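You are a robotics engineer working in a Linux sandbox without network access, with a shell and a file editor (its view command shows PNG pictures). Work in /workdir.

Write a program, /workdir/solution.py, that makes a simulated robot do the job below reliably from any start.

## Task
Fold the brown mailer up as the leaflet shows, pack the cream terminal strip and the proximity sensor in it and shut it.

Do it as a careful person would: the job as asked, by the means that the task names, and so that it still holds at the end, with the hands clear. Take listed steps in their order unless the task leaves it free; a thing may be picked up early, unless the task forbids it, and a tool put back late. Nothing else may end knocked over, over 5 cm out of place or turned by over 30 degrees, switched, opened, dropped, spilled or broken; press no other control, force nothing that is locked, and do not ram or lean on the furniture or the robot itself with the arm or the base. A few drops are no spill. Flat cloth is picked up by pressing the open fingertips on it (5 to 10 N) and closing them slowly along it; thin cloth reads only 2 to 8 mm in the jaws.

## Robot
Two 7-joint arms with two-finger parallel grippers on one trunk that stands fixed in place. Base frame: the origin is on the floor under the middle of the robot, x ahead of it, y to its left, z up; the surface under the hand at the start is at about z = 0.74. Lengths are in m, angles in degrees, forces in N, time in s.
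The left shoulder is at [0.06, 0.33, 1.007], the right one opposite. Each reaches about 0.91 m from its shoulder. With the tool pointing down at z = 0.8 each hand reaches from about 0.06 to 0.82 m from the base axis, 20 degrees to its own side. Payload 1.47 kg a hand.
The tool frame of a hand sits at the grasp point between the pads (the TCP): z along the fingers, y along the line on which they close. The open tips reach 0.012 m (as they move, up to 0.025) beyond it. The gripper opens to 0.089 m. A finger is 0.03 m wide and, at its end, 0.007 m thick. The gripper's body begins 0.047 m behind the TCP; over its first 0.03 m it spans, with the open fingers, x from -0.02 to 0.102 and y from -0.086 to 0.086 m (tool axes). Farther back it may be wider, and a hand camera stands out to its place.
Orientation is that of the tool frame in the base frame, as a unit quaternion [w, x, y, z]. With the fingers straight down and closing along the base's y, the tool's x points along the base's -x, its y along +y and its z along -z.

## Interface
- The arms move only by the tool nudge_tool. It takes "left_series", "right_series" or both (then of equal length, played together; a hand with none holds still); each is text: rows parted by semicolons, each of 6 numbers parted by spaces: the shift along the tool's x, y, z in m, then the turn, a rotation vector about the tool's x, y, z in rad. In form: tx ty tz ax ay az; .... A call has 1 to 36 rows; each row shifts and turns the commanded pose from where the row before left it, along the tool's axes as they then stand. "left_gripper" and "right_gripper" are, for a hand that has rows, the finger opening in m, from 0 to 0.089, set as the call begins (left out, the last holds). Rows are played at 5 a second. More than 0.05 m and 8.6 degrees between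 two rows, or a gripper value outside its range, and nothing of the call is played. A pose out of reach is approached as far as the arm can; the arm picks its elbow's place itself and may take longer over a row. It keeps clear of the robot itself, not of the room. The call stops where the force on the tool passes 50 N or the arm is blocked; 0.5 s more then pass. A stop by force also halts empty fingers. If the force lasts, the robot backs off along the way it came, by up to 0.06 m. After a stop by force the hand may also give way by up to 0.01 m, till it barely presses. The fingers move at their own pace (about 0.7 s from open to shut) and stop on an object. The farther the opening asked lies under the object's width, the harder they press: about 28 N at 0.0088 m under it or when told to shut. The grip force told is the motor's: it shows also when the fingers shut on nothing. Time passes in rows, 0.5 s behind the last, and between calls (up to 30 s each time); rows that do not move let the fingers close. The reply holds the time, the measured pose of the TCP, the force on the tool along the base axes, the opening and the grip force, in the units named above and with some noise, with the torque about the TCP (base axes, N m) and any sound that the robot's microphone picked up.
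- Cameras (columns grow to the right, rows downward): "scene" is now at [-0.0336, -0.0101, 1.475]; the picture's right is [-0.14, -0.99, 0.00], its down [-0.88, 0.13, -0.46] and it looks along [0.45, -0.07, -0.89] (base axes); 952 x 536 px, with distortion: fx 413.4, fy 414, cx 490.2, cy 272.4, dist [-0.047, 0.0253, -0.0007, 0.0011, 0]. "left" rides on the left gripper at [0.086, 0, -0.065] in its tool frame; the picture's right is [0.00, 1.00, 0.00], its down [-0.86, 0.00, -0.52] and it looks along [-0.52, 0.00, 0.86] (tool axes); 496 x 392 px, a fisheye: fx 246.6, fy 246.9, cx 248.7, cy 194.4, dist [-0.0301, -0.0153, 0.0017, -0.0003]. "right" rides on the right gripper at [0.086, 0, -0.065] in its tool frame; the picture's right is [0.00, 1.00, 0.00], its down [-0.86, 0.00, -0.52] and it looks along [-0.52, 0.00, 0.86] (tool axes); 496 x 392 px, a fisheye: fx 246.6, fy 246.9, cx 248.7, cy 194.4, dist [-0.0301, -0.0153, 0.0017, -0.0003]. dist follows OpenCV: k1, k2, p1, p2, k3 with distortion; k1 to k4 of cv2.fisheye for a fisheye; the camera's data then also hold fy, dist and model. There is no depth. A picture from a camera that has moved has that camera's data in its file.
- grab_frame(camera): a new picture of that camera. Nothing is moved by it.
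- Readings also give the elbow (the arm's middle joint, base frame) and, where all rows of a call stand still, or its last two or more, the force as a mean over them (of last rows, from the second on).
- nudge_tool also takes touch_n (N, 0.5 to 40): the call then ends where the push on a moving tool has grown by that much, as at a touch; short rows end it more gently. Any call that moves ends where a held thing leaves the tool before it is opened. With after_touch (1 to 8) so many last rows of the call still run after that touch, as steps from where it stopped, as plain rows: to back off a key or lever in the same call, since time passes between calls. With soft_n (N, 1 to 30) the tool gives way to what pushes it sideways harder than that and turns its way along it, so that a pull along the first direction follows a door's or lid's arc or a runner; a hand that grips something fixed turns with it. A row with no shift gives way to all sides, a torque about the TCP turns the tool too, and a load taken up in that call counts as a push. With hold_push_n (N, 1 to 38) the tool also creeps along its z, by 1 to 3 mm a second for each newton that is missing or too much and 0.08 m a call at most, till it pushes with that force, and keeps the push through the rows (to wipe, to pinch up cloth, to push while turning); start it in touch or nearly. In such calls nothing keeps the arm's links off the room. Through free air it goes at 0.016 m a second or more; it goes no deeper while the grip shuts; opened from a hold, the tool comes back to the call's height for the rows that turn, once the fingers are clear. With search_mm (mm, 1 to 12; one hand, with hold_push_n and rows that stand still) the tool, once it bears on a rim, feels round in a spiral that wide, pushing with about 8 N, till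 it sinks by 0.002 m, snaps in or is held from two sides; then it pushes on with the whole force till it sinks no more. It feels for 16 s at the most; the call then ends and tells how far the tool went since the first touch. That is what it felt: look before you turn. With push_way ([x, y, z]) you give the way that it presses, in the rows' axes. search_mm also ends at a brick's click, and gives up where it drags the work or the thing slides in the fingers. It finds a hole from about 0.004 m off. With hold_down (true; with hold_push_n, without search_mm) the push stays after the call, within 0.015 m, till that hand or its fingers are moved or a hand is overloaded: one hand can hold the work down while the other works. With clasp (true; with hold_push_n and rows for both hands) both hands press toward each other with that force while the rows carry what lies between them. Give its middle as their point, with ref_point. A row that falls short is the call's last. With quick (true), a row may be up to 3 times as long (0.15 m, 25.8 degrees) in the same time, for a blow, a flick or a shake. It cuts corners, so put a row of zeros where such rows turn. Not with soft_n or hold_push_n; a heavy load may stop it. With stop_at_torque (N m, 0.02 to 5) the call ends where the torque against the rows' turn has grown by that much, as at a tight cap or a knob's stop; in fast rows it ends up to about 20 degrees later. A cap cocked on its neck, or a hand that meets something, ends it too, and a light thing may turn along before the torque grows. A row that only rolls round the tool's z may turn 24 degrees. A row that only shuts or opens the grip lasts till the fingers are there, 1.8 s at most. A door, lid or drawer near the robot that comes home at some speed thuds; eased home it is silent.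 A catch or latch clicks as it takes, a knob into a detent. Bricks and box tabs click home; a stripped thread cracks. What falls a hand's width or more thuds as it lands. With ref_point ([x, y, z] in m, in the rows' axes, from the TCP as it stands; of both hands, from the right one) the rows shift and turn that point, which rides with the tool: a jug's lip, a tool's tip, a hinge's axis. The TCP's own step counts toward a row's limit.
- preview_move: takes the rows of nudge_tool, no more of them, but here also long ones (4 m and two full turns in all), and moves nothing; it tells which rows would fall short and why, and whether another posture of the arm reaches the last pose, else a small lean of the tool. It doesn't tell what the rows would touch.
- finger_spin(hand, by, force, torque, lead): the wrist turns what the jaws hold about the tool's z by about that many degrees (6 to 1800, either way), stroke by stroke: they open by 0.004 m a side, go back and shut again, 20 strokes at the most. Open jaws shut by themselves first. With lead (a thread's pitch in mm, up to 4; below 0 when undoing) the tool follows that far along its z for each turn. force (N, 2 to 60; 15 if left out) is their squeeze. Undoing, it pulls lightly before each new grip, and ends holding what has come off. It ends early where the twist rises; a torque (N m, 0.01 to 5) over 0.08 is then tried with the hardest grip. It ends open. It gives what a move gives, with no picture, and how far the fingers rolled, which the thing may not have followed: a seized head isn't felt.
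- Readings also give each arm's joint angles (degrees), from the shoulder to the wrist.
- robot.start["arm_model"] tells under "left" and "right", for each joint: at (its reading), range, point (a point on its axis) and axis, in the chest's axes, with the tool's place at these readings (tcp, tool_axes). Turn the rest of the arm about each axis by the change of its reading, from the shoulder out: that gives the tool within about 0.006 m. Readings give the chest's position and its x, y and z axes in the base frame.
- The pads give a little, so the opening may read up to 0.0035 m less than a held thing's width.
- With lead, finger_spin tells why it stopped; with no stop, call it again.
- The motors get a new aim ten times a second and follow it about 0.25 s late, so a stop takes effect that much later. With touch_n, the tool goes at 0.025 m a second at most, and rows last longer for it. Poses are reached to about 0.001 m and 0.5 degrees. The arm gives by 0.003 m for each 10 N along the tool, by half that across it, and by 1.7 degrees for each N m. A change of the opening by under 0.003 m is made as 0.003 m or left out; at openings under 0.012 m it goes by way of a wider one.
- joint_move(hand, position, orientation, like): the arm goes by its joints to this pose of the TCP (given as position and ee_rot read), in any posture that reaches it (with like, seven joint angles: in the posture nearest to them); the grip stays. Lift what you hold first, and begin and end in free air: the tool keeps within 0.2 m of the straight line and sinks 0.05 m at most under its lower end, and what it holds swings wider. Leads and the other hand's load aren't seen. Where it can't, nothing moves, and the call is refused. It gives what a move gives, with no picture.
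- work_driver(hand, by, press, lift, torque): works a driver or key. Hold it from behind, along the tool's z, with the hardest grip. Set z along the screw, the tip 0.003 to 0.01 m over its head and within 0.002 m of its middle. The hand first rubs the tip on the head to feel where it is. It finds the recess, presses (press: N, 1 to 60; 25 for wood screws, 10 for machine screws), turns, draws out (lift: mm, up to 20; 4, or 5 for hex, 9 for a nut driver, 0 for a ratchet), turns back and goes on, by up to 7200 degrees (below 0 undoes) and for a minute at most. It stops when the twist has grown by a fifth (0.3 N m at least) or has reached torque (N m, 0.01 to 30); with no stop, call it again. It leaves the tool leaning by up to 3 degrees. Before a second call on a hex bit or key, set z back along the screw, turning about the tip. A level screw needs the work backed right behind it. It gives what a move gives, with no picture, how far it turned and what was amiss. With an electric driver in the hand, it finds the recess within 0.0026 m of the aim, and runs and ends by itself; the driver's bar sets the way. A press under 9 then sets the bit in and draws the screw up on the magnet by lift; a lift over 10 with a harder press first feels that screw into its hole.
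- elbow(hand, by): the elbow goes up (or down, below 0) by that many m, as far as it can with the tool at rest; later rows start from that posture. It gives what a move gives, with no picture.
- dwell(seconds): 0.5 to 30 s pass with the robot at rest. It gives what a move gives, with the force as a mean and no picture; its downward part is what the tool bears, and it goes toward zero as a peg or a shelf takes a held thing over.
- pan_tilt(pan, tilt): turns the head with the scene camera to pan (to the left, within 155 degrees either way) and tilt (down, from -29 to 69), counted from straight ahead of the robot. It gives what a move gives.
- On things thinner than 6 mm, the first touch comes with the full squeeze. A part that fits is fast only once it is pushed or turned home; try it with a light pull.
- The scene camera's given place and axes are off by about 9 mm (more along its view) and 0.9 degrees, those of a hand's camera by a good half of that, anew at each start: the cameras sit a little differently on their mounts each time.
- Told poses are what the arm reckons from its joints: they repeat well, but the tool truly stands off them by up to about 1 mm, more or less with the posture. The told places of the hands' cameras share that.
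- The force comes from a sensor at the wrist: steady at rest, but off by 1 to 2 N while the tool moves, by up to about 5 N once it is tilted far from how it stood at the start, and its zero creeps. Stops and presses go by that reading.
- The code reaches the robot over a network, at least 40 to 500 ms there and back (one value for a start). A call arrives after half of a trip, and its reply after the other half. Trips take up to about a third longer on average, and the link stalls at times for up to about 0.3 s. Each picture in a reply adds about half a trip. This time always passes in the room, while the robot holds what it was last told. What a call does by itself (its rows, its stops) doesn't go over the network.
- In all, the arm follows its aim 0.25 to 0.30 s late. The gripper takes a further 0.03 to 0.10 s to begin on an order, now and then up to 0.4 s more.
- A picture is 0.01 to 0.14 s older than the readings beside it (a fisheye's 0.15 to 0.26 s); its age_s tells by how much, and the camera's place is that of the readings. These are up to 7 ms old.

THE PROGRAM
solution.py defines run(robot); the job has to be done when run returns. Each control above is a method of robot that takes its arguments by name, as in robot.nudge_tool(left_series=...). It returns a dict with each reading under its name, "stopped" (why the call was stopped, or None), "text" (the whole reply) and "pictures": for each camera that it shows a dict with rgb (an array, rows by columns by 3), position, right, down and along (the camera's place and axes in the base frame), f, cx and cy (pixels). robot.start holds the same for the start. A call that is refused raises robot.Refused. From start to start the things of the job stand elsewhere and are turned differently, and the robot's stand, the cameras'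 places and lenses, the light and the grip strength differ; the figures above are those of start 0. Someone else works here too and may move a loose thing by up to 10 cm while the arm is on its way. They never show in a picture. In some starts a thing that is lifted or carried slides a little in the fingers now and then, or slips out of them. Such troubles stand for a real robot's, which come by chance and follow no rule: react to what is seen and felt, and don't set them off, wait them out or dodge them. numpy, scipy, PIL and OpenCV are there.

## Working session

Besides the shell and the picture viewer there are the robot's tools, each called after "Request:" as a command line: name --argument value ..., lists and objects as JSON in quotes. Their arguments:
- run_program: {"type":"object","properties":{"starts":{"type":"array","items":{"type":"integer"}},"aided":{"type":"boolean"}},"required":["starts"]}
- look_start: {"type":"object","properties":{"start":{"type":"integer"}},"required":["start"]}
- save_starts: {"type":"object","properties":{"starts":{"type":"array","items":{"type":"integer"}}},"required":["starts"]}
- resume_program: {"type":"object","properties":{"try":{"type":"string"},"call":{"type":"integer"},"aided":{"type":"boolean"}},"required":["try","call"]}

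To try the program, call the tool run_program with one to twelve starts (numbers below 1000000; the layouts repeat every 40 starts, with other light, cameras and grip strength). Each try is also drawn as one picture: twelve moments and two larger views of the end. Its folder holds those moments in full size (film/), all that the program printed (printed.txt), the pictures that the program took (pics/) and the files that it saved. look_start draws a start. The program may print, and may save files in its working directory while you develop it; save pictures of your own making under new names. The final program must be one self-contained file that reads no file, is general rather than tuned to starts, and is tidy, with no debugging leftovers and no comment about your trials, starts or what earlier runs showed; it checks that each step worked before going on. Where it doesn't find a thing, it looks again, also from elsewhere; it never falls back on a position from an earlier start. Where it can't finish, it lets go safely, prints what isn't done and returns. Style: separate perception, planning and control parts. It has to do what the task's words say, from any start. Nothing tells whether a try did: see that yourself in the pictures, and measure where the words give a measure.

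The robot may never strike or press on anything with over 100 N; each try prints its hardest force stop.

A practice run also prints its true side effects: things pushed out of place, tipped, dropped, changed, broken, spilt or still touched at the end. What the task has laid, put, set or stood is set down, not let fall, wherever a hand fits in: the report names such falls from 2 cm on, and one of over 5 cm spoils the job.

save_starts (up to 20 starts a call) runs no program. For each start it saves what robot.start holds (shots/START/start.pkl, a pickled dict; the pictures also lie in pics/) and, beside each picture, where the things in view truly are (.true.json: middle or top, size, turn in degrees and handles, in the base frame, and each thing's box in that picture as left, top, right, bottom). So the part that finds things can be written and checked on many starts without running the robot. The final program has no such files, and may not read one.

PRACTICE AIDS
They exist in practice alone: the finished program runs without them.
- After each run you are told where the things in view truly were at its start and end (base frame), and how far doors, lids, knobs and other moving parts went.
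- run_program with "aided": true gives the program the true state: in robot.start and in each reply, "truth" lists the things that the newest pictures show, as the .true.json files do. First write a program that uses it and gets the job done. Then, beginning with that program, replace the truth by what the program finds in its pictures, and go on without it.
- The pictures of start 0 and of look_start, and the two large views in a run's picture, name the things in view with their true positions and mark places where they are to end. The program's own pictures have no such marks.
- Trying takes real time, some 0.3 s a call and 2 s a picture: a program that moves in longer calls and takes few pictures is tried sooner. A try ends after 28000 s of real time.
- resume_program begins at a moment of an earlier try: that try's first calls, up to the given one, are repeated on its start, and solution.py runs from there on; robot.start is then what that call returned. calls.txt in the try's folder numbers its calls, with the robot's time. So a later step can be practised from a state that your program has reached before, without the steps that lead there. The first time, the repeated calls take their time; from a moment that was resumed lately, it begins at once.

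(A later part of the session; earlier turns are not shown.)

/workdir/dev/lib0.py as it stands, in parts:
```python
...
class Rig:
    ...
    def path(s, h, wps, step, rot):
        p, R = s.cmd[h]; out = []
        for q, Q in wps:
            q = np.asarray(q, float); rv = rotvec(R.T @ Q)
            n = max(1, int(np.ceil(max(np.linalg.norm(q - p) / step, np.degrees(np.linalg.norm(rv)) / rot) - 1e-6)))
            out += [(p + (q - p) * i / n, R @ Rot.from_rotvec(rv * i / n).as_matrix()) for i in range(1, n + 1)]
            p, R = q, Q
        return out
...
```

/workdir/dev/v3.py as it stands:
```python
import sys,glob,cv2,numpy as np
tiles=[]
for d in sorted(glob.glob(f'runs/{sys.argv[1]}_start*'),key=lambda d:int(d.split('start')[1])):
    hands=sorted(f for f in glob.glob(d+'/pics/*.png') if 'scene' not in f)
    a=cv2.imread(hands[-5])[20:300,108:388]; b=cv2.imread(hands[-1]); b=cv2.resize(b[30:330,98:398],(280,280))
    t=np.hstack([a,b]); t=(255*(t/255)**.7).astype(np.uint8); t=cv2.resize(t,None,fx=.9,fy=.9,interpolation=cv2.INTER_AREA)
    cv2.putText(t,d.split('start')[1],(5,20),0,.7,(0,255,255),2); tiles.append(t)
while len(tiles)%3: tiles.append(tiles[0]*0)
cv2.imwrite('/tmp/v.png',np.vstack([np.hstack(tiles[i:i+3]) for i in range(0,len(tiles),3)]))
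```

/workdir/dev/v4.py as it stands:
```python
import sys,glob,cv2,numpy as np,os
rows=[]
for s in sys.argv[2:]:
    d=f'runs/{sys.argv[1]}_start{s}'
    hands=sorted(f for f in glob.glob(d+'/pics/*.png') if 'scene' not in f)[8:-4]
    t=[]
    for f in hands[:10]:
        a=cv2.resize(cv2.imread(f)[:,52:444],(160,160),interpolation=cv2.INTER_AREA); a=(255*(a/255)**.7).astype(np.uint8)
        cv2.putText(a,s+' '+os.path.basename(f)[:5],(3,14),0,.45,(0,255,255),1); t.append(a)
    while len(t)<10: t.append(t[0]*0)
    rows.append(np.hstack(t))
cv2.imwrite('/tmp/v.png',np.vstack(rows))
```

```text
truly, at the end (base frame, m): grey t-shirt middle [0.607, 0.467, 0.784], its own corners (two of the hem, then the upper outer ends) [[0.616, 0.373, 0.744], [0.588, 0.477, 0.742], [0.736, 0.386, 0.752], [0.548, 0.398, 0.741]], the middle of its top edge [0.64, 0.577, 0.744], 12% lying open; brown mailer left wall top middle [0.443, 0.162, 0.805], turned to 82.6 degrees (shut 90.0, open 0.0); brown mailer right wall top middle [0.481, -0.014, 0.805], turned to 83.7 degrees (shut 90.0, open 0.0); brown mailer left outer wall middle [0.442, 0.165, 0.773], turned to 89.6 degrees (shut 90.0, open 0.0); brown mailer left inner wall middle [0.443, 0.159, 0.774], turned to 96.7 degrees (shut 90.0, open 0.0); brown mailer right outer wall middle [0.481, -0.017, 0.773], turned to 89.6 degrees (shut 90.0, open 0.0); brown mailer right inner wall middle [0.48, -0.01, 0.774], turned to 95.6 degrees (shut 90.0, open 0.0); yellow cloth middle [0.566, -0.48, 0.757], its own corners [[0.667, -0.454, 0.748], [0.646, -0.535, 0.741], [0.514, -0.515, 0.741], [0.517, -0.379, 0.741]], 29% lying open; folded grey t-shirt middle [0.454, 0.731, 0.769], turned -89.0 degrees; brown mailer lid middle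 [0.462, 0.074, 0.802], turned to 91.4 degrees (shut 90.0, open 0.0); folded grey t-shirt middle [0.459, 0.737, 0.75], turned -91.0 degrees; brown mailer front wall middle [0.406, 0.062, 0.773], turned to 89.4 degrees (shut 90.0, open 0.0)
truly, parts that move: brown mailer left lid wing turns from 90 (shut) to 0 (open) degrees: 0 at the start, 0 to 172 on the way, 103.2 at the end; brown mailer right inner wall turns from 90 (shut) to 0 (open) degrees: 0 at the start, 0 to 109 on the way, 95.6 at the end; brown mailer tuck flap turns from 90 (shut) to 0 (open) degrees: -0 at the start, -0 to 121.6 on the way, 88.2 at the end; brown mailer left back ear turns from 90 (shut) to 0 (open) degrees: 0 at the start, -4.9 to 136.3 on the way, 89.5 at the end; brown mailer right wall top turns from 90 (shut) to 0 (open) degrees: 0 at the start, 0 to 99 on the way, 83.7 at the end; brown mailer lid turns from 90 (shut) to 0 (open) degrees: -0 at the start, -1.4 to 91.4 on the way, 91.4 at the end; brown mailer right outer wall turns from 90 (shut) to 0 (open) degrees: -0 at the start, -0 to 90.4 on the way, 89.6 at the end; brown mailer right front ear turns from 90 (shut) to 0 (open) degrees: -0 at the start, -12.3 to 145.9 on the way, 89.5 at the end
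The mailer is folded, packed and shut.

start 387: the program ran to its end; ended at 988 s after 401 calls; force stops 0; side effects: none; picture: runs/089_start387/film.png
truly, at the start (base frame, m): brown mailer middle [0.364, -0.103, 0.741], turned -85.0 degrees; cream terminal strip middle [0.339, 0.266, 0.748], turned 107.0 degrees; brown mailer inside top [0.368, -0.102, 0.743], turned -85.0 degrees; proximity sensor middle [0.337, -0.42, 0.752], turned -66.0 degrees; brown mailer left back ear middle [0.441, 0.02, 0.741], turned to 0.0 degrees (shut 90.0, open 0.0); brown mailer left lid wing middle [0.529, 0.018, 0.741], turned to 0.0 degrees (shut 90.0, open 0.0); brown mailer left inner wall middle [0.347, 0.091, 0.741], turned to 0.0 degrees (shut 90.0, open 0.0); brown mailer left wall top middle [0.35, 0.057, 0.741], turned to 0.0 degrees (shut 90.0, open 0.0); brown mailer left outer wall middle [0.354, 0.022, 0.741], turned to -0.0 degrees (shut 90.0, open 0.0); brown mailer right inner wall middle [0.381, -0.296, 0.741], turned to 0.0 degrees (shut 90.0, open 0.0); brown mailer right wall top middle [0.378, -0.262, 0.741], turned to 0.0 degrees (shut 90.0, open 0.0); brown mailer back wall middle [0.452, -0.095, 0.741], turned to -0.0 degrees (shut 90.0, open 0.0); yellow cloth middle [0.516, -0.53, 0.757], its own corners [[0.617, -0.504, 0.748], [0.596, -0.585, 0.741], [0.464, -0.565, 0.741], [0.467, -0.429, 0.741]], 29% lying open; brown mailer right outer wall middle [0.375, -0.227, 0.741], turned to -0.0 degrees (shut 90.0, open 0.0); brown mailer lid middle [0.538, -0.087, 0.741], turned to -0.0 degrees (shut 90.0, open 0.0); brown mailer right back ear middle [0.461, -0.21, 0.741], turned to 0.0 degrees (shut 90.0, open 0.0)
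truly, at the end (base frame, m): grey t-shirt middle [0.557, 0.417, 0.784], its own corners (two of the hem, then the upper outer ends) [[0.566, 0.323, 0.744], [0.538, 0.427, 0.742], [0.686, 0.336, 0.752], [0.498, 0.348, 0.741]], the middle of its top edge [0.59, 0.527, 0.744], 12% lying open; brown mailer left wall top middle [0.41, 0.079, 0.805], turned to 84.1 degrees (shut 90.0, open 0.0); yellow cloth middle [0.516, -0.53, 0.757], its own corners [[0.617, -0.504, 0.748], [0.596, -0.585, 0.741], [0.464, -0.565, 0.741], [0.467, -0.429, 0.741]], 29% lying open; brown mailer right wall top middle [0.423, -0.101, 0.805], turned to 86.8 degrees (shut 90.0, open 0.0); brown mailer left outer wall middle [0.41, 0.082, 0.773], turned to 89.6 degrees (shut 90.0, open 0.0); brown mailer left inner wall middle [0.41, 0.075, 0.774], turned to 95.2 degrees (shut 90.0, open 0.0); brown mailer right outer wall middle [0.423, -0.105, 0.773], turned to 89.6 degrees (shut 90.0, open 0.0); brown mailer left lid wing middle [0.412, 0.065, 0.78], turned to 103.2 degrees (shut 90.0, open 0.0); brown mailer right inner wall middle [0.422, -0.097, 0.774], turned to 92.6 degrees (shut 90.0, open 0.0); brown mailer lid middle [0.417, -0.011, 0.802], turned to 91.5 degrees (shut 90.0, open 0.0)
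truly, parts that move: brown mailer left back ear turns from 90 (shut) to 0 (open) degrees: 0 at the start, -4.8 to 137 on the way, 89.5 at the end; brown mailer left lid wing turns from 90 (shut) to 0 (open) degrees: 0 at the start, -8.4 to 172 on the way, 103.2 at the end; brown mailer left inner wall turns from 90 (shut) to 0 (open) degrees: 0 at the start, 0 to 109.6 on the way, 95.2 at the end; brown mailer left wall top turns from 90 (shut) to 0 (open) degrees: 0 at the start, 0 to 99 on the way, 84.1 at the end; brown mailer left outer wall turns from 90 (shut) to 0 (open) degrees: -0 at the start, -0 to 90.4 on the way, 89.6 at the end; brown mailer right inner wall turns from 90 (shut) to 0 (open) degrees: 0 at the start, 0 to 108.7 on the way, 92.6 at the end; brown mailer right wall top turns from 90 (shut) to 0 (open) degrees: 0 at the start, 0 to 99.5 on the way, 86.8 at the end; brown mailer back wall turns from 90 (shut) to 0 (open) degrees: -0 at the start, -0 to 137.9 on the way, 90.9 at the end
The mailer is folded, packed and shut.

start 388: the program ran to its end; ended at 955 s after 369 calls; force stops 0; side effects: none; picture: runs/089_start388/film.png
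truly, at the start (base frame, m): brown mailer middle [0.372, -0.046, 0.741], turned -70.0 degrees; cream terminal strip middle [0.367, 0.272, 0.748], turned -1.0 degrees; brown mailer inside top [0.376, -0.045, 0.743], turned -70.0 degrees; proximity sensor middle [0.369, -0.369, 0.752], turned -106.0 degrees; brown mailer left back ear middle [0.414, 0.091, 0.741], turned to 0.0 degrees (shut 90.0, open 0.0); brown mailer left lid wing middle [0.5, 0.112, 0.741], turned to 0.0 degrees (shut 90.0, open 0.0); brown mailer left wall top middle [0.317, 0.104, 0.741], turned to 0.0 degrees (shut 90.0, open 0.0); brown mailer left inner wall middle [0.305, 0.136, 0.741], turned to 0.0 degrees (shut 90.0, open 0.0); brown mailer left outer wall middle [0.329, 0.071, 0.741], turned to -0.0 degrees (shut 90.0, open 0.0); brown mailer back wall middle [0.455, -0.016, 0.741], turned to -0.0 degrees (shut 90.0, open 0.0); brown mailer lid middle [0.536, 0.014, 0.741], turned to -0.0 degrees (shut 90.0, open 0.0); brown mailer tuck flap middle [0.614, 0.042, 0.741], turned to -0.0 degrees (shut 90.0, open 0.0); brown mailer left front ear middle [0.251, 0.032, 0.741], turned to -0.0 degrees (shut 90.0, open 0.0); brown mailer right inner wall middle [0.439, -0.229, 0.741], turned to 0.0 degrees (shut 90.0, open 0.0); brown mailer right wall top middle [0.427, -0.197, 0.741], turned to 0.0 degrees (shut 90.0, open 0.0); brown mailer right outer wall middle [0.415, -0.164, 0.741], turned to -0.0 degrees (shut 90.0, open 0.0)
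truly, at the end (base frame, m): grey t-shirt middle [0.557, 0.467, 0.784], its own corners (two of the hem, then the upper outer ends) [[0.566, 0.373, 0.744], [0.538, 0.478, 0.742], [0.686, 0.387, 0.752], [0.497, 0.398, 0.741]], the middle of its top edge [0.589, 0.578, 0.744], 12% lying open; yellow cloth middle [0.516, -0.479, 0.757], its own corners [[0.617, -0.454, 0.748], [0.596, -0.534, 0.741], [0.464, -0.515, 0.741], [0.467, -0.379, 0.741]], 29% lying open; brown mailer left wall top middle [0.4, 0.102, 0.805], turned to 86.4 degrees (shut 90.0, open 0.0); brown mailer right wall top middle [0.414, -0.078, 0.805], turned to 85.9 degrees (shut 90.0, open 0.0); brown mailer left outer wall middle [0.4, 0.106, 0.773], turned to 89.6 degrees (shut 90.0, open 0.0); brown mailer right outer wall middle [0.414, -0.081, 0.773], turned to 89.6 degrees (shut 90.0, open 0.0); brown mailer left inner wall middle [0.4, 0.098, 0.774], turned to 92.9 degrees (shut 90.0, open 0.0); brown mailer right inner wall middle [0.414, -0.074, 0.774], turned to 93.4 degrees (shut 90.0, open 0.0); brown mailer lid middle [0.407, 0.012, 0.802], turned to 91.4 degrees (shut 90.0, open 0.0); brown mailer back wall middle [0.463, 0.017, 0.773], turned to 91.0 degrees (shut 90.0, open 0.0)
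truly, parts that move: brown mailer left back ear turns from 90 (shut) to 0 (open) degrees: 0 at the start, -4.1 to 137.9 on the way, 89.5 at the end; brown mailer left lid wing turns from 90 (shut) to 0 (open) degrees: 0 at the start, -8 to 172 on the way, 103.2 at the end; brown mailer left wall top turns from 90 (shut) to 0 (open) degrees: 0 at the start, 0 to 99.6 on the way, 86.4 at the end; brown mailer left inner wall turns from 90 (shut) to 0 (open) degrees: 0 at the start, 0 to 109.5 on the way, 92.9 at the end; brown mailer left outer wall turns from 90 (shut) to 0 (open) degrees: -0 at the start, -0 to 90.4 on the way, 89.6 at the end; brown mailer back wall turns from 90 (shut) to 0 (open) degrees: -0 at the start, -0 to 137.5 on the way, 91 at the end; brown mailer lid turns from 90 (shut) to 0 (open) degrees: -0 at the start, -1.4 to 91.4 on the way, 91.4 at the end; brown mailer tuck flap turns from 90 (shut) to 0 (open) degrees: -0 at the start, -1 to 122.1 on the way, 88.2 at the end
The mailer is folded, packed and shut.

start 390: the program ran to its end; ended at 1135 s after 396 calls; force stops 0; side effects: none; picture: runs/089_start390/film.png
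truly, at the start (base frame, m): brown mailer middle [0.458, -0.247, 0.741], turned -65.0 degrees; cream terminal strip middle [0.449, 0.212, 0.748], turned -51.0 degrees; brown mailer inside top [0.462, -0.245, 0.743], turned -65.0 degrees; proximity sensor middle [0.454, -0.485, 0.752], turned -76.0 degrees; brown mailer left back ear middle [0.489, -0.106, 0.741], turned to 0.0 degrees (shut 90.0, open 0.0); brown mailer left inner wall middle [0.377, -0.07, 0.741], turned to 0.0 degrees (shut 90.0, open 0.0); brown mailer right front ear middle [0.427, -0.387, 0.741], turned to -0.0 degrees (shut 90.0, open 0.0); brown mailer left wall top middle [0.392, -0.101, 0.741], turned to 0.0 degrees (shut 90.0, open 0.0); brown mailer left lid wing middle [0.573, -0.078, 0.741], turned to 0.0 degrees (shut 90.0, open 0.0); brown mailer left outer wall middle [0.406, -0.133, 0.741], turned to -0.0 degrees (shut 90.0, open 0.0); brown mailer right outer wall middle [0.51, -0.36, 0.741], turned to -0.0 degrees (shut 90.0, open 0.0); brown mailer right wall top middle [0.525, -0.392, 0.741], turned to 0.0 degrees (shut 90.0, open 0.0); brown mailer right inner wall middle [0.539, -0.423, 0.741], turned to 0.0 degrees (shut 90.0, open 0.0); brown mailer front wall middle [0.378, -0.283, 0.741], turned to 0.0 degrees (shut 90.0, open 0.0); brown mailer right back ear middle [0.585, -0.315, 0.741], turned to 0.0 degrees (shut 90.0, open 0.0); brown mailer back wall middle [0.538, -0.21, 0.741], turned to -0.0 degrees (shut 90.0, open 0.0)
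truly, at the end (base frame, m): brown mailer middle [0.467, -0.076, 0.741], turned -82.0 degrees; brown mailer left wall top middle [0.454, 0.013, 0.805], turned to 88.1 degrees (shut 90.0, open 0.0); grey t-shirt middle [0.657, 0.317, 0.784], its own corners (two of the hem, then the upper outer ends) [[0.666, 0.223, 0.744], [0.638, 0.327, 0.742], [0.786, 0.236, 0.752], [0.598, 0.248, 0.741]], the middle of its top edge [0.69, 0.427, 0.744], 12% lying open; brown mailer right wall top middle [0.481, -0.165, 0.805], turned to 85.7 degrees (shut 90.0, open 0.0); brown mailer left outer wall middle [0.454, 0.016, 0.773], turned to 89.6 degrees (shut 90.0, open 0.0); brown mailer left lid wing middle [0.457, 0.0, 0.78], turned to 103.2 degrees (shut 90.0, open 0.0); brown mailer right outer wall middle [0.481, -0.169, 0.773], turned to 89.6 degrees (shut 90.0, open 0.0); brown mailer right inner wall middle [0.48, -0.162, 0.774], turned to 93.6 degrees (shut 90.0, open 0.0); yellow cloth middle [0.616, -0.63, 0.757], its own corners [[0.717, -0.604, 0.748], [0.696, -0.685, 0.741], [0.564, -0.665, 0.741], [0.567, -0.529, 0.741]], 29% lying open; folded grey t-shirt middle [0.504, 0.581, 0.769], turned -89.0 degrees; brown mailer lid middle [0.468, -0.076, 0.802], turned to 91.5 degrees (shut 90.0, open 0.0); brown mailer front wall middle [0.411, -0.085, 0.773], turned to 89.4 degrees (shut 90.0, open 0.0)
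truly, parts that move: brown mailer left back ear turns from 90 (shut) to 0 (open) degrees: 0 at the start, -4.7 to 134.7 on the way, 89.5 at the end; brown mailer left inner wall turns from 90 (shut) to 0 (open) degrees: 0 at the start, 0 to 108.4 on the way, 91.2 at the end; brown mailer right front ear turns from 90 (shut) to 0 (open) degrees: -0 at the start, -11.1 to 141.4 on the way, 89.5 at the end; brown mailer left wall top turns from 90 (shut) to 0 (open) degrees: 0 at the start, 0 to 99.2 on the way, 88.1 at the end; brown mailer left lid wing turns from 90 (shut) to 0 (open) degrees: 0 at the start, 0 to 172 on the way, 103.2 at the end; brown mailer left outer wall turns from 90 (shut) to 0 (open) degrees: -0 at the start, -0 to 90.4 on the way, 89.6 at the end; brown mailer right outer wall turns from 90 (shut) to 0 (open) degrees: -0 at the start, -0 to 90.4 on the way, 89.6 at the end; brown mailer right wall top turns from 90 (shut) to 0 (open) degrees: 0 at the start, 0 to 98.7 on the way, 85.7 at the end
The mailer is folded, packed and shut.

start 391: the program ran to its end; ended at 1080 s after 372 calls; force stops 0; side effects: none; picture: runs/089_start391/film.png
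truly, at the start (base frame, m): brown mailer middle [0.552, -0.003, 0.741], turned -84.0 degrees; cream terminal strip middle [0.63, 0.338, 0.748], turned 2.0 degrees; brown mailer inside top [0.556, -0.002, 0.743], turned -84.0 degrees; proximity sensor middle [0.629, -0.326, 0.752], turned -117.0 degrees; brown mailer left inner wall middle [0.531, 0.19, 0.741], turned to 0.0 degrees (shut 90.0, open 0.0); brown mailer left wall top middle [0.534, 0.156, 0.741], turned to 0.0 degrees (shut 90.0, open 0.0); brown mailer left front ear middle [0.453, 0.102, 0.741], turned to -0.0 degrees (shut 90.0, open 0.0); brown mailer left outer wall middle [0.538, 0.121, 0.741], turned to -0.0 degrees (shut 90.0, open 0.0); brown mailer left back ear middle [0.626, 0.121, 0.741], turned to 0.0 degrees (shut 90.0, open 0.0); brown mailer front wall middle [0.465, -0.013, 0.741], turned to 0.0 degrees (shut 90.0, open 0.0); brown mailer right front ear middle [0.479, -0.127, 0.741], turned to -0.0 degrees (shut 90.0, open 0.0); brown mailer right wall top middle [0.57, -0.162, 0.741], turned to 0.0 degrees (shut 90.0, open 0.0); brown mailer right inner wall middle [0.574, -0.196, 0.741], turned to 0.0 degrees (shut 90.0, open 0.0); brown mailer right outer wall middle [0.566, -0.127, 0.741], turned to -0.0 degrees (shut 90.0, open 0.0); brown mailer left lid wing middle [0.714, 0.121, 0.741], turned to 0.0 degrees (shut 90.0, open 0.0); brown mailer back wall middle [0.64, 0.007, 0.741], turned to -0.0 degrees (shut 90.0, open 0.0)
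truly, at the end (base frame, m): brown mailer left wall top middle [0.498, 0.09, 0.805], turned to 90.3 degrees (shut 90.0, open 0.0); brown mailer right wall top middle [0.521, -0.089, 0.805], turned to 83.3 degrees (shut 90.0, open 0.0); brown mailer left outer wall middle [0.497, 0.093, 0.773], turned to 89.6 degrees (shut 90.0, open 0.0); brown mailer left inner wall middle [0.498, 0.086, 0.773], turned to 89.0 degrees (shut 90.0, open 0.0); brown mailer right outer wall middle [0.521, -0.092, 0.773], turned to 89.6 degrees (shut 90.0, open 0.0); brown mailer right inner wall middle [0.52, -0.085, 0.774], turned to 96.0 degrees (shut 90.0, open 0.0); brown mailer lid middle [0.51, 0.001, 0.802], turned to 91.5 degrees (shut 90.0, open 0.0); brown mailer front wall middle [0.453, -0.007, 0.773], turned to 89.4 degrees (shut 90.0, open 0.0)
truly, parts that move: brown mailer left inner wall turns from 90 (shut) to 0 (open) degrees: 0 at the start, 0 to 109.2 on the way, 89 at the end; brown mailer left wall top turns from 90 (shut) to 0 (open) degrees: 0 at the start, 0 to 99.3 on the way, 90.3 at the end; brown mailer left front ear turns from 90 (shut) to 0 (open) degrees: -0 at the start, -12.8 to 151.6 on the way, 89.5 at the end; brown mailer left outer wall turns from 90 (shut) to 0 (open) degrees: -0 at the start, -0 to 90.4 on the way, 89.6 at the end; brown mailer left back ear turns from 90 (shut) to 0 (open) degrees: 0 at the start, -5.1 to 133.8 on the way, 89.5 at the end; brown mailer front wall turns from 90 (shut) to 0 (open) degrees: 0 at the start, 0 to 142.5 on the way, 89.4 at the end; brown mailer right front ear turns from 90 (shut) to 0 (open) degrees: -0 at the start, -12.8 to 145.4 on the way, 89.5 at the end; brown mailer right wall top turns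 from 90 (shut) to 0 (open) degrees: 0 at the start, 0 to 99.6 on the way, 83.3 at the end
The mailer is folded, packed and shut.

start 393: the program ran to its end; ended at 981 s after 376 calls; force stops 0; side effects: none; picture: runs/089_start393/film.png
truly, at the start (base frame, m): brown mailer middle [0.414, -0.132, 0.741], turned -73.0 degrees; cream terminal strip middle [0.449, 0.203, 0.748], turned -21.0 degrees; brown mailer inside top [0.418, -0.131, 0.743], turned -73.0 degrees; proximity sensor middle [0.473, -0.439, 0.752], turned -96.0 degrees; brown mailer right inner wall middle [0.47, -0.318, 0.741], turned to 0.0 degrees (shut 90.0, open 0.0); brown mailer right wall top middle [0.46, -0.286, 0.741], turned to 0.0 degrees (shut 90.0, open 0.0); brown mailer left inner wall middle [0.359, 0.054, 0.741], turned to 0.0 degrees (shut 90.0, open 0.0); brown mailer left wall top middle [0.368, 0.021, 0.741], turned to 0.0 degrees (shut 90.0, open 0.0); brown mailer left outer wall middle [0.378, -0.013, 0.741], turned to -0.0 degrees (shut 90.0, open 0.0); brown mailer right outer wall middle [0.45, -0.252, 0.741], turned to -0.0 degrees (shut 90.0, open 0.0); brown mailer left back ear middle [0.464, 0.003, 0.741], turned to 0.0 degrees (shut 90.0, open 0.0); yellow cloth middle [0.616, -0.579, 0.757], its own corners [[0.717, -0.554, 0.748], [0.697, -0.634, 0.741], [0.564, -0.615, 0.741], [0.567, -0.479, 0.741]], 29% lying open; brown mailer right front ear middle [0.364, -0.267, 0.741], turned to -0.0 degrees (shut 90.0, open 0.0); brown mailer left front ear middle [0.298, -0.047, 0.741], turned to -0.0 degrees (shut 90.0, open 0.0); brown mailer right back ear middle [0.53, -0.218, 0.741], turned to 0.0 degrees (shut 90.0, open 0.0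); brown mailer left lid wing middle [0.551, 0.019, 0.741], turned to 0.0 degrees (shut 90.0, open 0.0)
truly, at the end (base frame, m): brown mailer right wall top middle [0.472, -0.169, 0.805], turned to 85.7 degrees (shut 90.0, open 0.0); brown mailer left wall top middle [0.473, 0.012, 0.805], turned to 86.6 degrees (shut 90.0, open 0.0); grey t-shirt middle [0.657, 0.367, 0.784], its own corners (two of the hem, then the upper outer ends) [[0.666, 0.273, 0.744], [0.638, 0.378, 0.742], [0.786, 0.287, 0.752], [0.597, 0.298, 0.741]], the middle of its top edge [0.689, 0.478, 0.744], 12% lying open; brown mailer right outer wall middle [0.472, -0.172, 0.773], turned to 89.6 degrees (shut 90.0, open 0.0); brown mailer left outer wall middle [0.473, 0.015, 0.773], turned to 89.6 degrees (shut 90.0, open 0.0); brown mailer right inner wall middle [0.472, -0.165, 0.774], turned to 93.6 degrees (shut 90.0, open 0.0); brown mailer left inner wall middle [0.473, 0.008, 0.774], turned to 92.8 degrees (shut 90.0, open 0.0); yellow cloth middle [0.616, -0.579, 0.757], its own corners [[0.717, -0.554, 0.748], [0.697, -0.634, 0.741], [0.564, -0.615, 0.741], [0.567, -0.479, 0.741]], 29% lying open; brown mailer lid middle [0.473, -0.078, 0.802], turned to 91.5 degrees (shut 90.0, open 0.0)
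truly, parts that move: brown mailer right inner wall turns from 90 (shut) to 0 (open) degrees: 0 at the start, 0 to 109.3 on the way, 93.6 at the end; brown mailer right wall top turns from 90 (shut) to 0 (open) degrees: 0 at the start, 0 to 99.6 on the way, 85.7 at the end; brown mailer left inner wall turns from 90 (shut) to 0 (open) degrees: 0 at the start, 0 to 108 on the way, 92.8 at the end; brown mailer left wall top turns from 90 (shut) to 0 (open) degrees: 0 at the start, 0 to 98.4 on the way, 86.6 at the end; brown mailer left outer wall turns from 90 (shut) to 0 (open) degrees: -0 at the start, -0 to 90.4 on the way, 89.6 at the end; brown mailer right outer wall turns from 90 (shut) to 0 (open) degrees: -0 at the start, -0 to 90.4 on the way, 89.6 at the end; brown mailer left back ear turns from 90 (shut) to 0 (open) degrees: 0 at the start, -4.9 to 136.4 on the way, 89.5 at the end; brown mailer right front ear turns from 90 (shut) to 0 (open) degrees: -0 at the start, -12 to 144.8 on the way, 89.5 at the end
The mailer is folded, packed and shut.

start 394: the program ran to its end; ended at 908 s after 370 calls; force stops 0; side effects: none; picture: runs/089_start394/film.png
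truly, at the start (base frame, m): brown mailer middle [0.356, -0.031, 0.741], turned -107.0 degrees; cream terminal strip middle [0.336, 0.298, 0.748], turned 49.0 degrees; brown mailer inside top [0.36, -0.033, 0.743], turned -107.0 degrees; proximity sensor middle [0.369, -0.35, 0.752], turned -113.0 degrees; brown mailer left inner wall middle [0.414, 0.154, 0.741], turned to 0.0 degrees (shut 90.0, open 0.0); brown mailer left wall top middle [0.404, 0.121, 0.741], turned to 0.0 degrees (shut 90.0, open 0.0); brown mailer left outer wall middle [0.394, 0.088, 0.741], turned to -0.0 degrees (shut 90.0, open 0.0); brown mailer left back ear middle [0.473, 0.052, 0.741], turned to 0.0 degrees (shut 90.0, open 0.0); brown mailer left front ear middle [0.308, 0.104, 0.741], turned to -0.0 degrees (shut 90.0, open 0.0); brown mailer left lid wing middle [0.555, 0.017, 0.741], turned to 0.0 degrees (shut 90.0, open 0.0); brown mailer back wall middle [0.441, -0.058, 0.741], turned to -0.0 degrees (shut 90.0, open 0.0); brown mailer front wall middle [0.273, -0.005, 0.741], turned to 0.0 degrees (shut 90.0, open 0.0); brown mailer right back ear middle [0.405, -0.167, 0.741], turned to 0.0 degrees (shut 90.0, open 0.0); brown mailer right lid wing middle [0.492, -0.184, 0.741], turned to 0.0 degrees (shut 90.0, open 0.0); brown mailer right wall top middle [0.309, -0.184, 0.741], turned to 0.0 degrees (shut 90.0, open 0.0); brown mailer right inner wall middle [0.298, -0.217, 0.741], turned to 0.0 degrees (shut 90.0, open 0.0)
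truly, at the end (base frame, m): grey t-shirt middle [0.557, 0.467, 0.784], its own corners (two of the hem, then the upper outer ends) [[0.566, 0.373, 0.744], [0.538, 0.478, 0.742], [0.686, 0.387, 0.752], [0.497, 0.398, 0.741]], the middle of its top edge [0.589, 0.578, 0.744], 12% lying open; yellow cloth middle [0.516, -0.479, 0.757], its own corners [[0.617, -0.454, 0.748], [0.596, -0.534, 0.741], [0.464, -0.515, 0.741], [0.467, -0.379, 0.741]], 29% lying open; brown mailer right wall top middle [0.448, -0.057, 0.805], turned to 89.1 degrees (shut 90.0, open 0.0); brown mailer left wall top middle [0.405, 0.118, 0.805], turned to 85.7 degrees (shut 90.0, open 0.0); brown mailer right outer wall middle [0.449, -0.06, 0.773], turned to 89.6 degrees (shut 90.0, open 0.0); brown mailer left outer wall middle [0.405, 0.122, 0.773], turned to 89.6 degrees (shut 90.0, open 0.0); brown mailer right inner wall middle [0.447, -0.053, 0.774], turned to 90.2 degrees (shut 90.0, open 0.0); brown mailer left inner wall middle [0.406, 0.115, 0.774], turned to 93.6 degrees (shut 90.0, open 0.0); brown mailer lid middle [0.427, 0.031, 0.802], turned to 91.4 degrees (shut 90.0, open 0.0); brown mailer front wall middle [0.371, 0.017, 0.773], turned to 89.4 degrees (shut 90.0, open 0.0); brown mailer back wall middle [0.481, 0.044, 0.773], turned to 91.0 degrees (shut 90.0, open 0.0)
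truly, parts that move: brown mailer left inner wall turns from 90 (shut) to 0 (open) degrees: 0 at the start, 0 to 109.6 on the way, 93.6 at the end; brown mailer left wall top turns from 90 (shut) to 0 (open) degrees: 0 at the start, 0 to 99.6 on the way, 85.7 at the end; brown mailer left outer wall turns from 90 (shut) to 0 (open) degrees: -0 at the start, -0 to 90.4 on the way, 89.6 at the end; brown mailer left back ear turns from 90 (shut) to 0 (open) degrees: 0 at the start, -4.9 to 135.3 on the way, 89.5 at the end; brown mailer left front ear turns from 90 (shut) to 0 (open) degrees: -0 at the start, -10.9 to 144.2 on the way, 89.5 at the end; brown mailer left lid wing turns from 90 (shut) to 0 (open) degrees: 0 at the start, 0 to 172 on the way, 103.2 at the end; brown mailer back wall turns from 90 (shut) to 0 (open) degrees: -0 at the start, -0 to 138 on the way, 91 at the end; brown mailer front wall turns from 90 (shut) to 0 (open) degrees: 0 at the start, 0 to 141.6 on the way, 89.4 at the end
The mailer is folded, packed and shut.
```

```bash
cd /workdir; cmp solution.py dev/final_v7.py && cmp solution.py runs/089_start394/solution.py && echo "same as run"; python3 dev/v3.py 089; cp /tmp/v.png /tmp/v_a.png; python3 dev/v4.py 089 373 380 386 387 390; cp /tmp/v.png /tmp/v_b.png; grep -n "#" solution.py | grep -v "=====" ; grep -n "open(\|print(\|import " solution.py; awk '{ if (length($0)>m) m=length($0) } END {print m}' solution.py
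```

```text
same as run
25:# Geometry
112:# The mailer
189:# The parts
216:# Perception
561:# Planning: the ways of the tool, in the mailer's frame
562:#
563:# A way is a dict of legs, each a list of poses, in the order in which they are travelled.
758:# The inner fingertip's y and z and the hand's lean; while the wall is rolled in, the opening comes first.
925:# Planning: where to work, and the postures of the arms
1138:# Control
1270:# The job
1301:    # ---- Looking
1326:    # ---- Going out and coming home
1419:    # ---- The steps
6:from contextlib import suppress
7:from dataclasses import dataclass, field, replace
8:from itertools import product
10:import cv2
11:import numpy as np
12:from scipy.optimize import least_squares
13:from scipy.spatial.transform import Rotation
1922:            print(f"Stopped: {failure}. Not done: {'; '.join(what for what, _ in steps[number:])}.")
1924:    print("The mailer is folded, packed and shut.")
128
```

View /tmp/v_a.png

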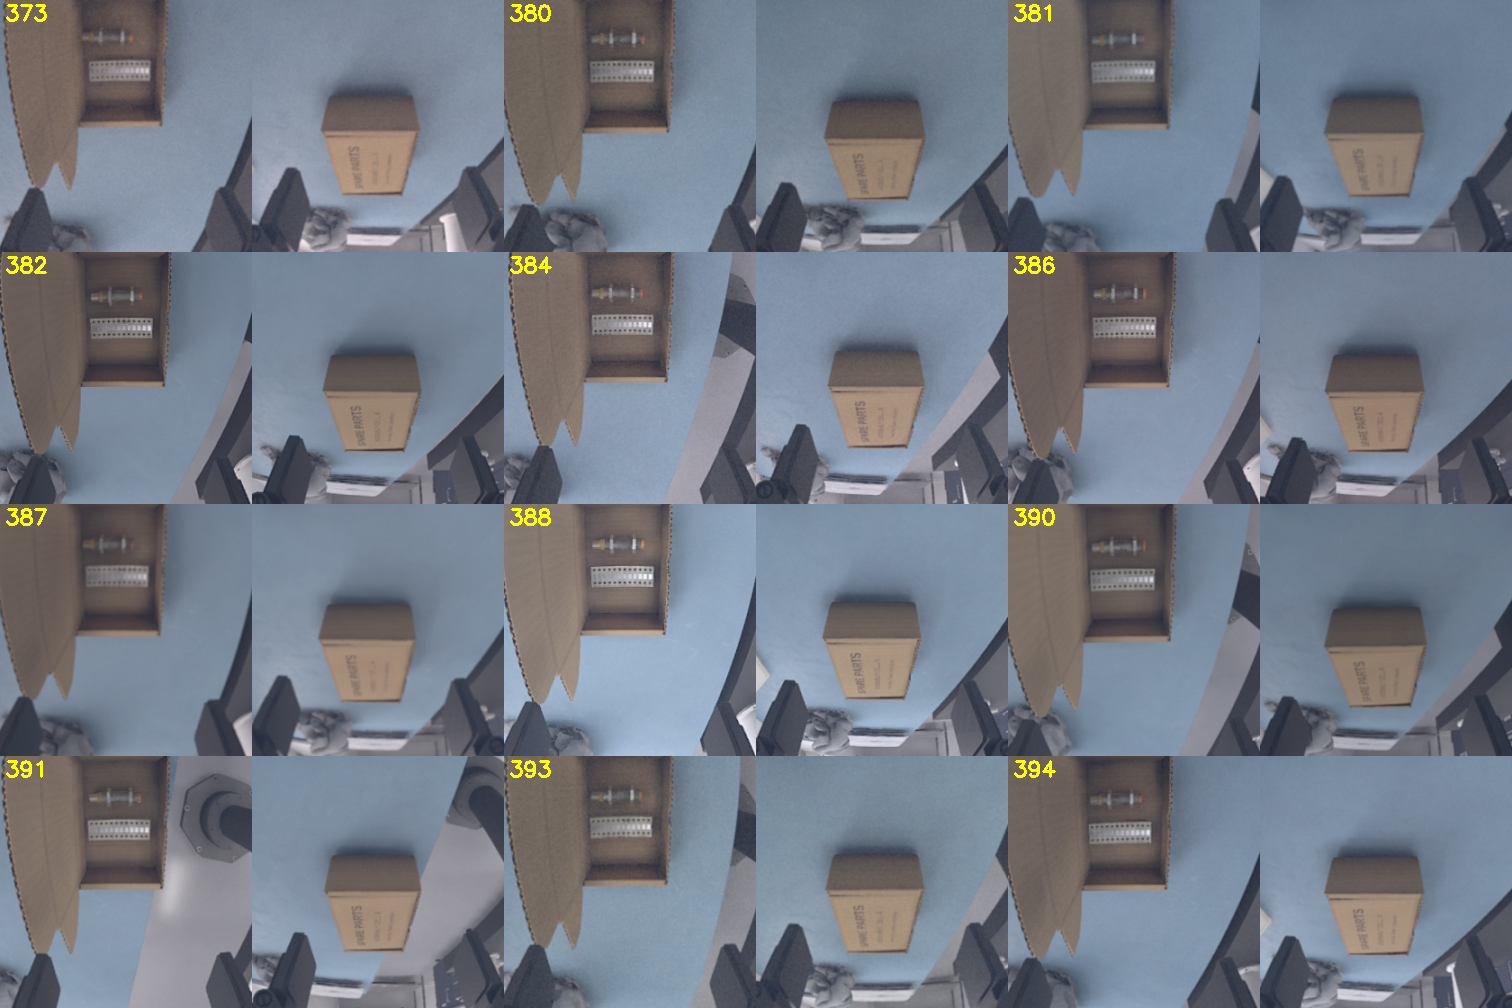

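View /tmp/v_b.png

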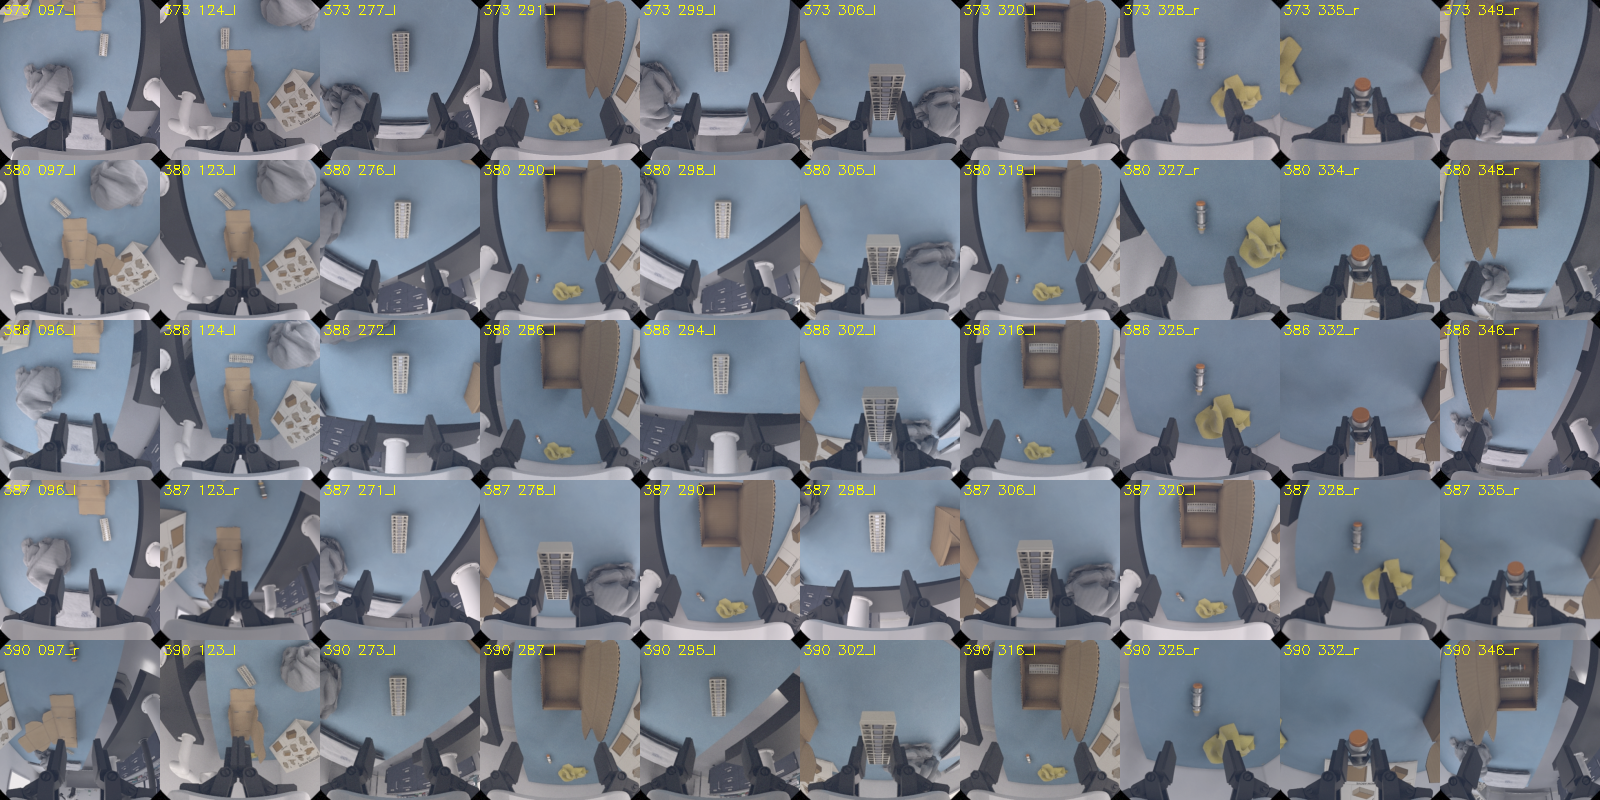

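```bash
cd /workdir; python3 - <<'E'
import glob,cv2,numpy as np,os,re
rows=[]
for s,h in ((373,277),(380,276),(386,272),(390,273),(387,271)):
    d=f'runs/089_start{s}'
    P={int(os.path.basename(f)[:3]):f for f in sorted(glob.glob(d+'/pics/*.png'))[3:]}
    sc=[n for n in P if 'scene' in P[n] and h-8<n<h+22]
    t=[]
    for n in sc[:6]:
        a=cv2.imread(P[n])[170:400,230:620]; a=cv2.resize(a,(264,156),interpolation=cv2.INTER_AREA); a=(255*(a/255)**.7).astype(np.uint8)
        cv2.putText(a,f'{s} {n}',(3,14),0,.45,(0,255,255),1); t.append(a)
    while len(t)<6: t.append(t[0]*0)
    rows.append(np.hstack(t))
    # calls that lie between the hover picture and the next pictures
    print(s,sorted((n,P[n].split('_')[-1][:-4]) for n in P if h-8<n<h+22))
cv2.imwrite('/tmp/v.png',np.vstack(rows))
E
sed -n 262,296p runs/089_start387/calls.txt | tr '\n' ';'; echo; sed -n 266,292p runs/089_start380/calls.txt | tr '\n' ';'; cat runs/089_start387/printed.txt
```

```text
373 [(270, 'scene'), (271, 'scene'), (272, 'scene'), (277, 'left'), (284, 'scene'), (291, 'left'), (293, 'scene'), (294, 'scene')]
380 [(269, 'scene'), (270, 'scene'), (271, 'scene'), (276, 'left'), (283, 'scene'), (290, 'left'), (292, 'scene'), (293, 'scene')]
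386 [(265, 'scene'), (266, 'scene'), (267, 'scene'), (272, 'left'), (279, 'scene'), (286, 'left'), (288, 'scene'), (289, 'scene')]
390 [(266, 'scene'), (267, 'scene'), (268, 'scene'), (273, 'left'), (280, 'scene'), (287, 'left'), (289, 'scene'), (290, 'scene')]
387 [(264, 'scene'), (265, 'scene'), (266, 'scene'), (271, 'left'), (276, 'scene'), (278, 'left'), (283, 'scene'), (290, 'left'), (292, 'scene')]
262 664.7 s joint_move;263 665.9 s nudge_tool;264 668.9 s nudge_tool;265 670.0 s dwell;266 670.1 s grab_frame;267 671.5 s nudge_tool;268 676.7 s nudge_tool;269 678.1 s nudge_tool;270 686.1 s nudge_tool;271 687.3 s nudge_tool;272 687.4 s grab_frame;273 688.8 s dwell;274 688.9 s grab_frame;275 693.0 s nudge_tool;276 700.9 s nudge_tool;277 702.2 s nudge_tool;278 705.0 s nudge_tool;279 707.0 s nudge_tool;280 710.5 s nudge_tool;281 710.6 s grab_frame;282 711.7 s nudge_tool;283 712.6 s nudge_tool;284 718.0 s joint_move;285 719.6 s nudge_tool;286 723.5 s nudge_tool;287 724.6 s dwell;288 724.7 s grab_frame;289 729.1 s nudge_tool;290 729.2 s grab_frame;291 729.7 s grab_frame;292 735.4 s joint_move;293 736.8 s nudge_tool;294 739.0 s nudge_tool;295 740.1 s dwell;296 740.2 s grab_frame;
266 728.7 s nudge_tool;267 735.6 s nudge_tool;268 735.9 s grab_frame;269 737.7 s dwell;270 738.1 s grab_frame;271 742.5 s nudge_tool;272 750.6 s nudge_tool;273 752.1 s nudge_tool;274 755.0 s nudge_tool;275 757.3 s nudge_tool;276 760.9 s nudge_tool;277 761.3 s grab_frame;278 763.6 s nudge_tool;279 764.6 s nudge_tool;280 770.2 s joint_move;281 771.9 s nudge_tool;282 775.9 s nudge_tool;283 777.2 s dwell;284 777.6 s grab_frame;285 781.6 s nudge_tool;286 781.9 s grab_frame;287 782.7 s grab_frame;288 787.7 s joint_move;289 789.6 s nudge_tool;290 791.9 s nudge_tool;291 793.2 s dwell;292 793.6 s grab_frame;The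 mailer is folded, packed and shut.
```

View /tmp/v.png

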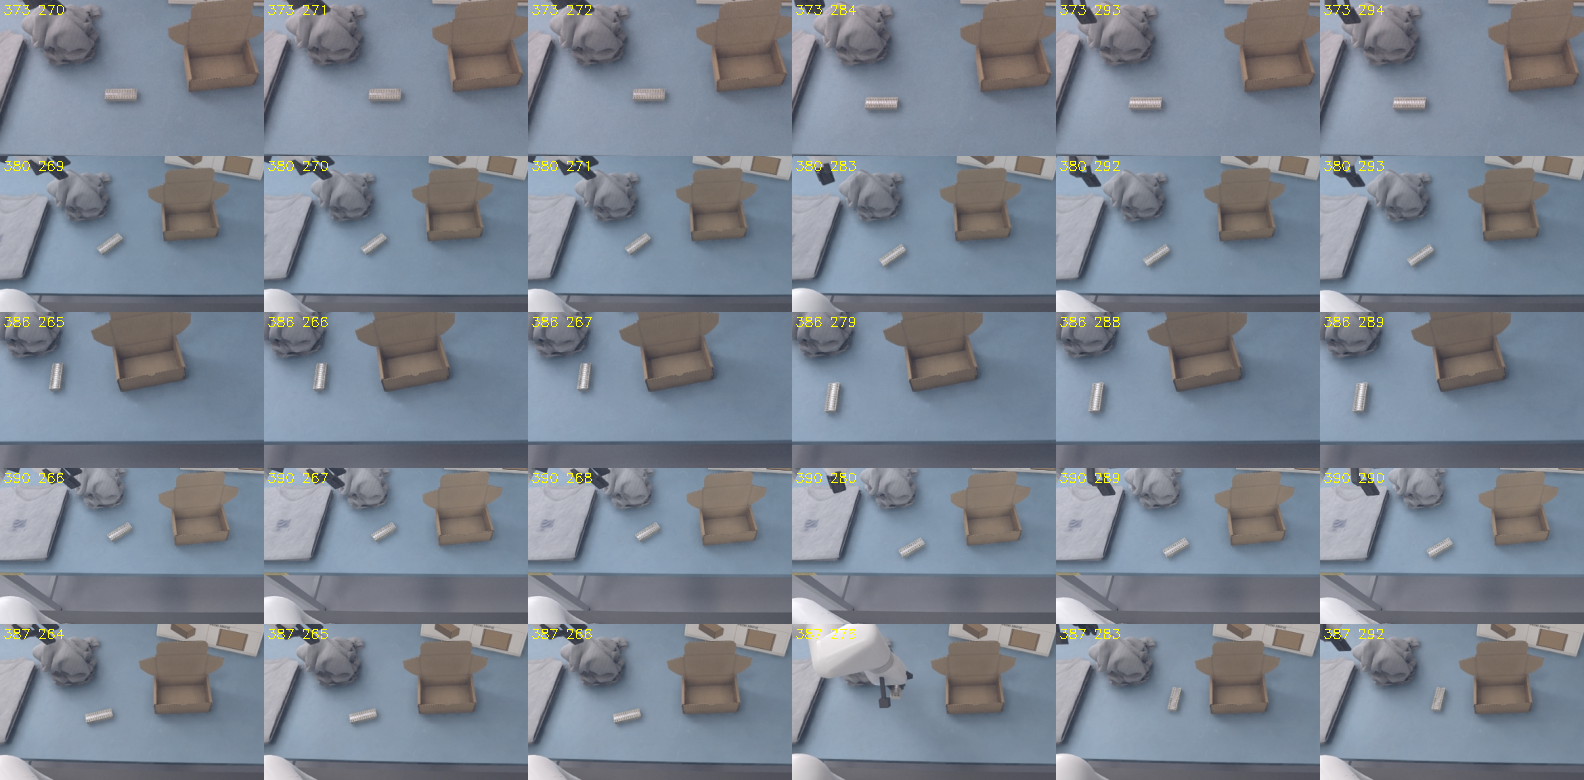

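```bash
cd /workdir; for d in runs/*; do [ -f $d/solution.py ] || continue; for v in 1 2 3 4 5 6 7; do cmp -s $d/solution.py dev/final_v$v.py && echo "v$v $(basename $d) $(tail -1 $d/printed.txt | cut -c1-70)"; done; done > /tmp/all.txt; cut -d' ' -f1 /tmp/all.txt | sort | uniq -c; grep -v "folded, packed" /tmp/all.txt; echo; for d in runs/05[6-9]* runs/0[678]*; do grep -q "$(basename $d) " /tmp/all.txt || echo "$(basename $d) calls=$(wc -l < $d/calls.txt) hook=$(grep -c 'dev only' $d/solution.py) $(tail -1 $d/printed.txt | cut -c1-60)"; done
```

```text
     12 v1
     12 v2
     24 v3
     28 v4
     12 v5
     12 v6
     12 v7
v2 058_start165 Stopped: the right hand was held up: stopped in row 1 (right hand): th
v2 058_start176 Stopped: the proximity sensor does not get into the mailer. Not done: 
v3 065_start235 Stopped: the left side wall does not click home. Not done: fold the ea
v4 078_start296 Stopped: the right hand was held up: stopped in row 10 (right hand): t
v6 088_start373 Stopped: the lid does not stay shut. Not done: shut the lid.

056_start71 calls=369 hook=2 Stopped: the left hand cannot set out: no posture suits its 
056_start72 calls=461 hook=2 The mailer is folded, packed and shut.
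056_start73 calls=534 hook=2 The mailer is folded, packed and shut.
056_start74 calls=437 hook=2 The mailer is folded, packed and shut.
056_start75 calls=467 hook=2 The mailer is folded, packed and shut.
056_start76 calls=431 hook=2 The mailer is folded, packed and shut.
056_start77 calls=440 hook=2 The mailer is folded, packed and shut.
056_start78 calls=459 hook=2 The mailer is folded, packed and shut.
056_start79 calls=468 hook=2 The mailer is folded, packed and shut.
059_start165 calls=237 hook=0 stopped in row 1 (right hand): the held thing left the tool;
060_start165 calls=219 hook=0 17 dt 1.8 [ 136.9   -9.8 -113.2  150.6  -68.8   17.7   89.7]
061_start176 calls=318 hook=0 None [ 1. -0.] 0.4 [ 16. -20. -21. 119.  -8.  92.  -3.] [0.1
062_start165 calls=296 hook=0 clicked False
063_start165 calls=251 hook=0 clicked False
066_start235 calls=263 hook=0 head pan, tilt: [0.1, 58.0]
067_start235 calls=277 hook=0 over [[], [], []] 63.4 [ 0.6 -0.1  2.8] [0.4 1.8 3.9] [102.5
068_start235 calls=262 hook=0 sq [89.6, 70.6, 104.2, 89.5, 89.5, 89.6, 88.0] 14.7 [ 0.1 -0
069_start235 calls=245 hook=0 sq [90.0, 78.2, 90.0] 18.9 grip 17.5 [-8.8 91.1 50.9] [0.5 4
070_start235 calls=245 hook=0 sq [89.6, 82.3, 84.4] 19.8 grip 20.5 [-8.6 91.3 51.5] [0.7 3
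071_start235 calls=230 hook=0 sq [90.4, 71.3, 108.8] 9.6 grip 21.2 [-9.  93.2 50.4] [0.4 7
072_start235 calls=245 hook=0  [89.6, 87.2, 92.3] 0.0 grip 15.6 [-19.2  91.7 136.8] [ 0.4 
073_start235 calls=249 hook=0  [89.6, 87.2, 92.1] 0.0 grip 15.4 [-19.7  89.1 136.4] [ 0.6 
076_start257 calls=232 hook=0 brown mailer right outer wall 0.6
077_start257 calls=210 hook=0 brown mailer right back ear 80.7 None
079_start296 calls=291 hook=0 stopped in row 10 (right hand): the arm was blocked (forearm
080_start296 calls=294 hook=1 Stopped: the right hand was held up: stopped in row 10 (righ
080_start303 calls=370 hook=1 The mailer is folded, packed and shut.
081_start303 calls=388 hook=0 brown mailer left lid wing 103.4 [0.427, 0.18, 0.811] None N
082_start303 calls=392 hook=0 brown mailer left lid wing 103.2 [0.437, 0.181, 0.789] None 
083_start303 calls=395 hook=0 brown mailer left lid wing 103.1 [0.409, 0.186, 0.784] None 
084_start303 calls=414 hook=1 The mailer is folded, packed and shut.
085_start303 calls=414 hook=1 The mailer is folded, packed and shut.
087_start324 calls=80 hook=1 Stopped: dev stop. Not done: fold the front wall up; fold th
```

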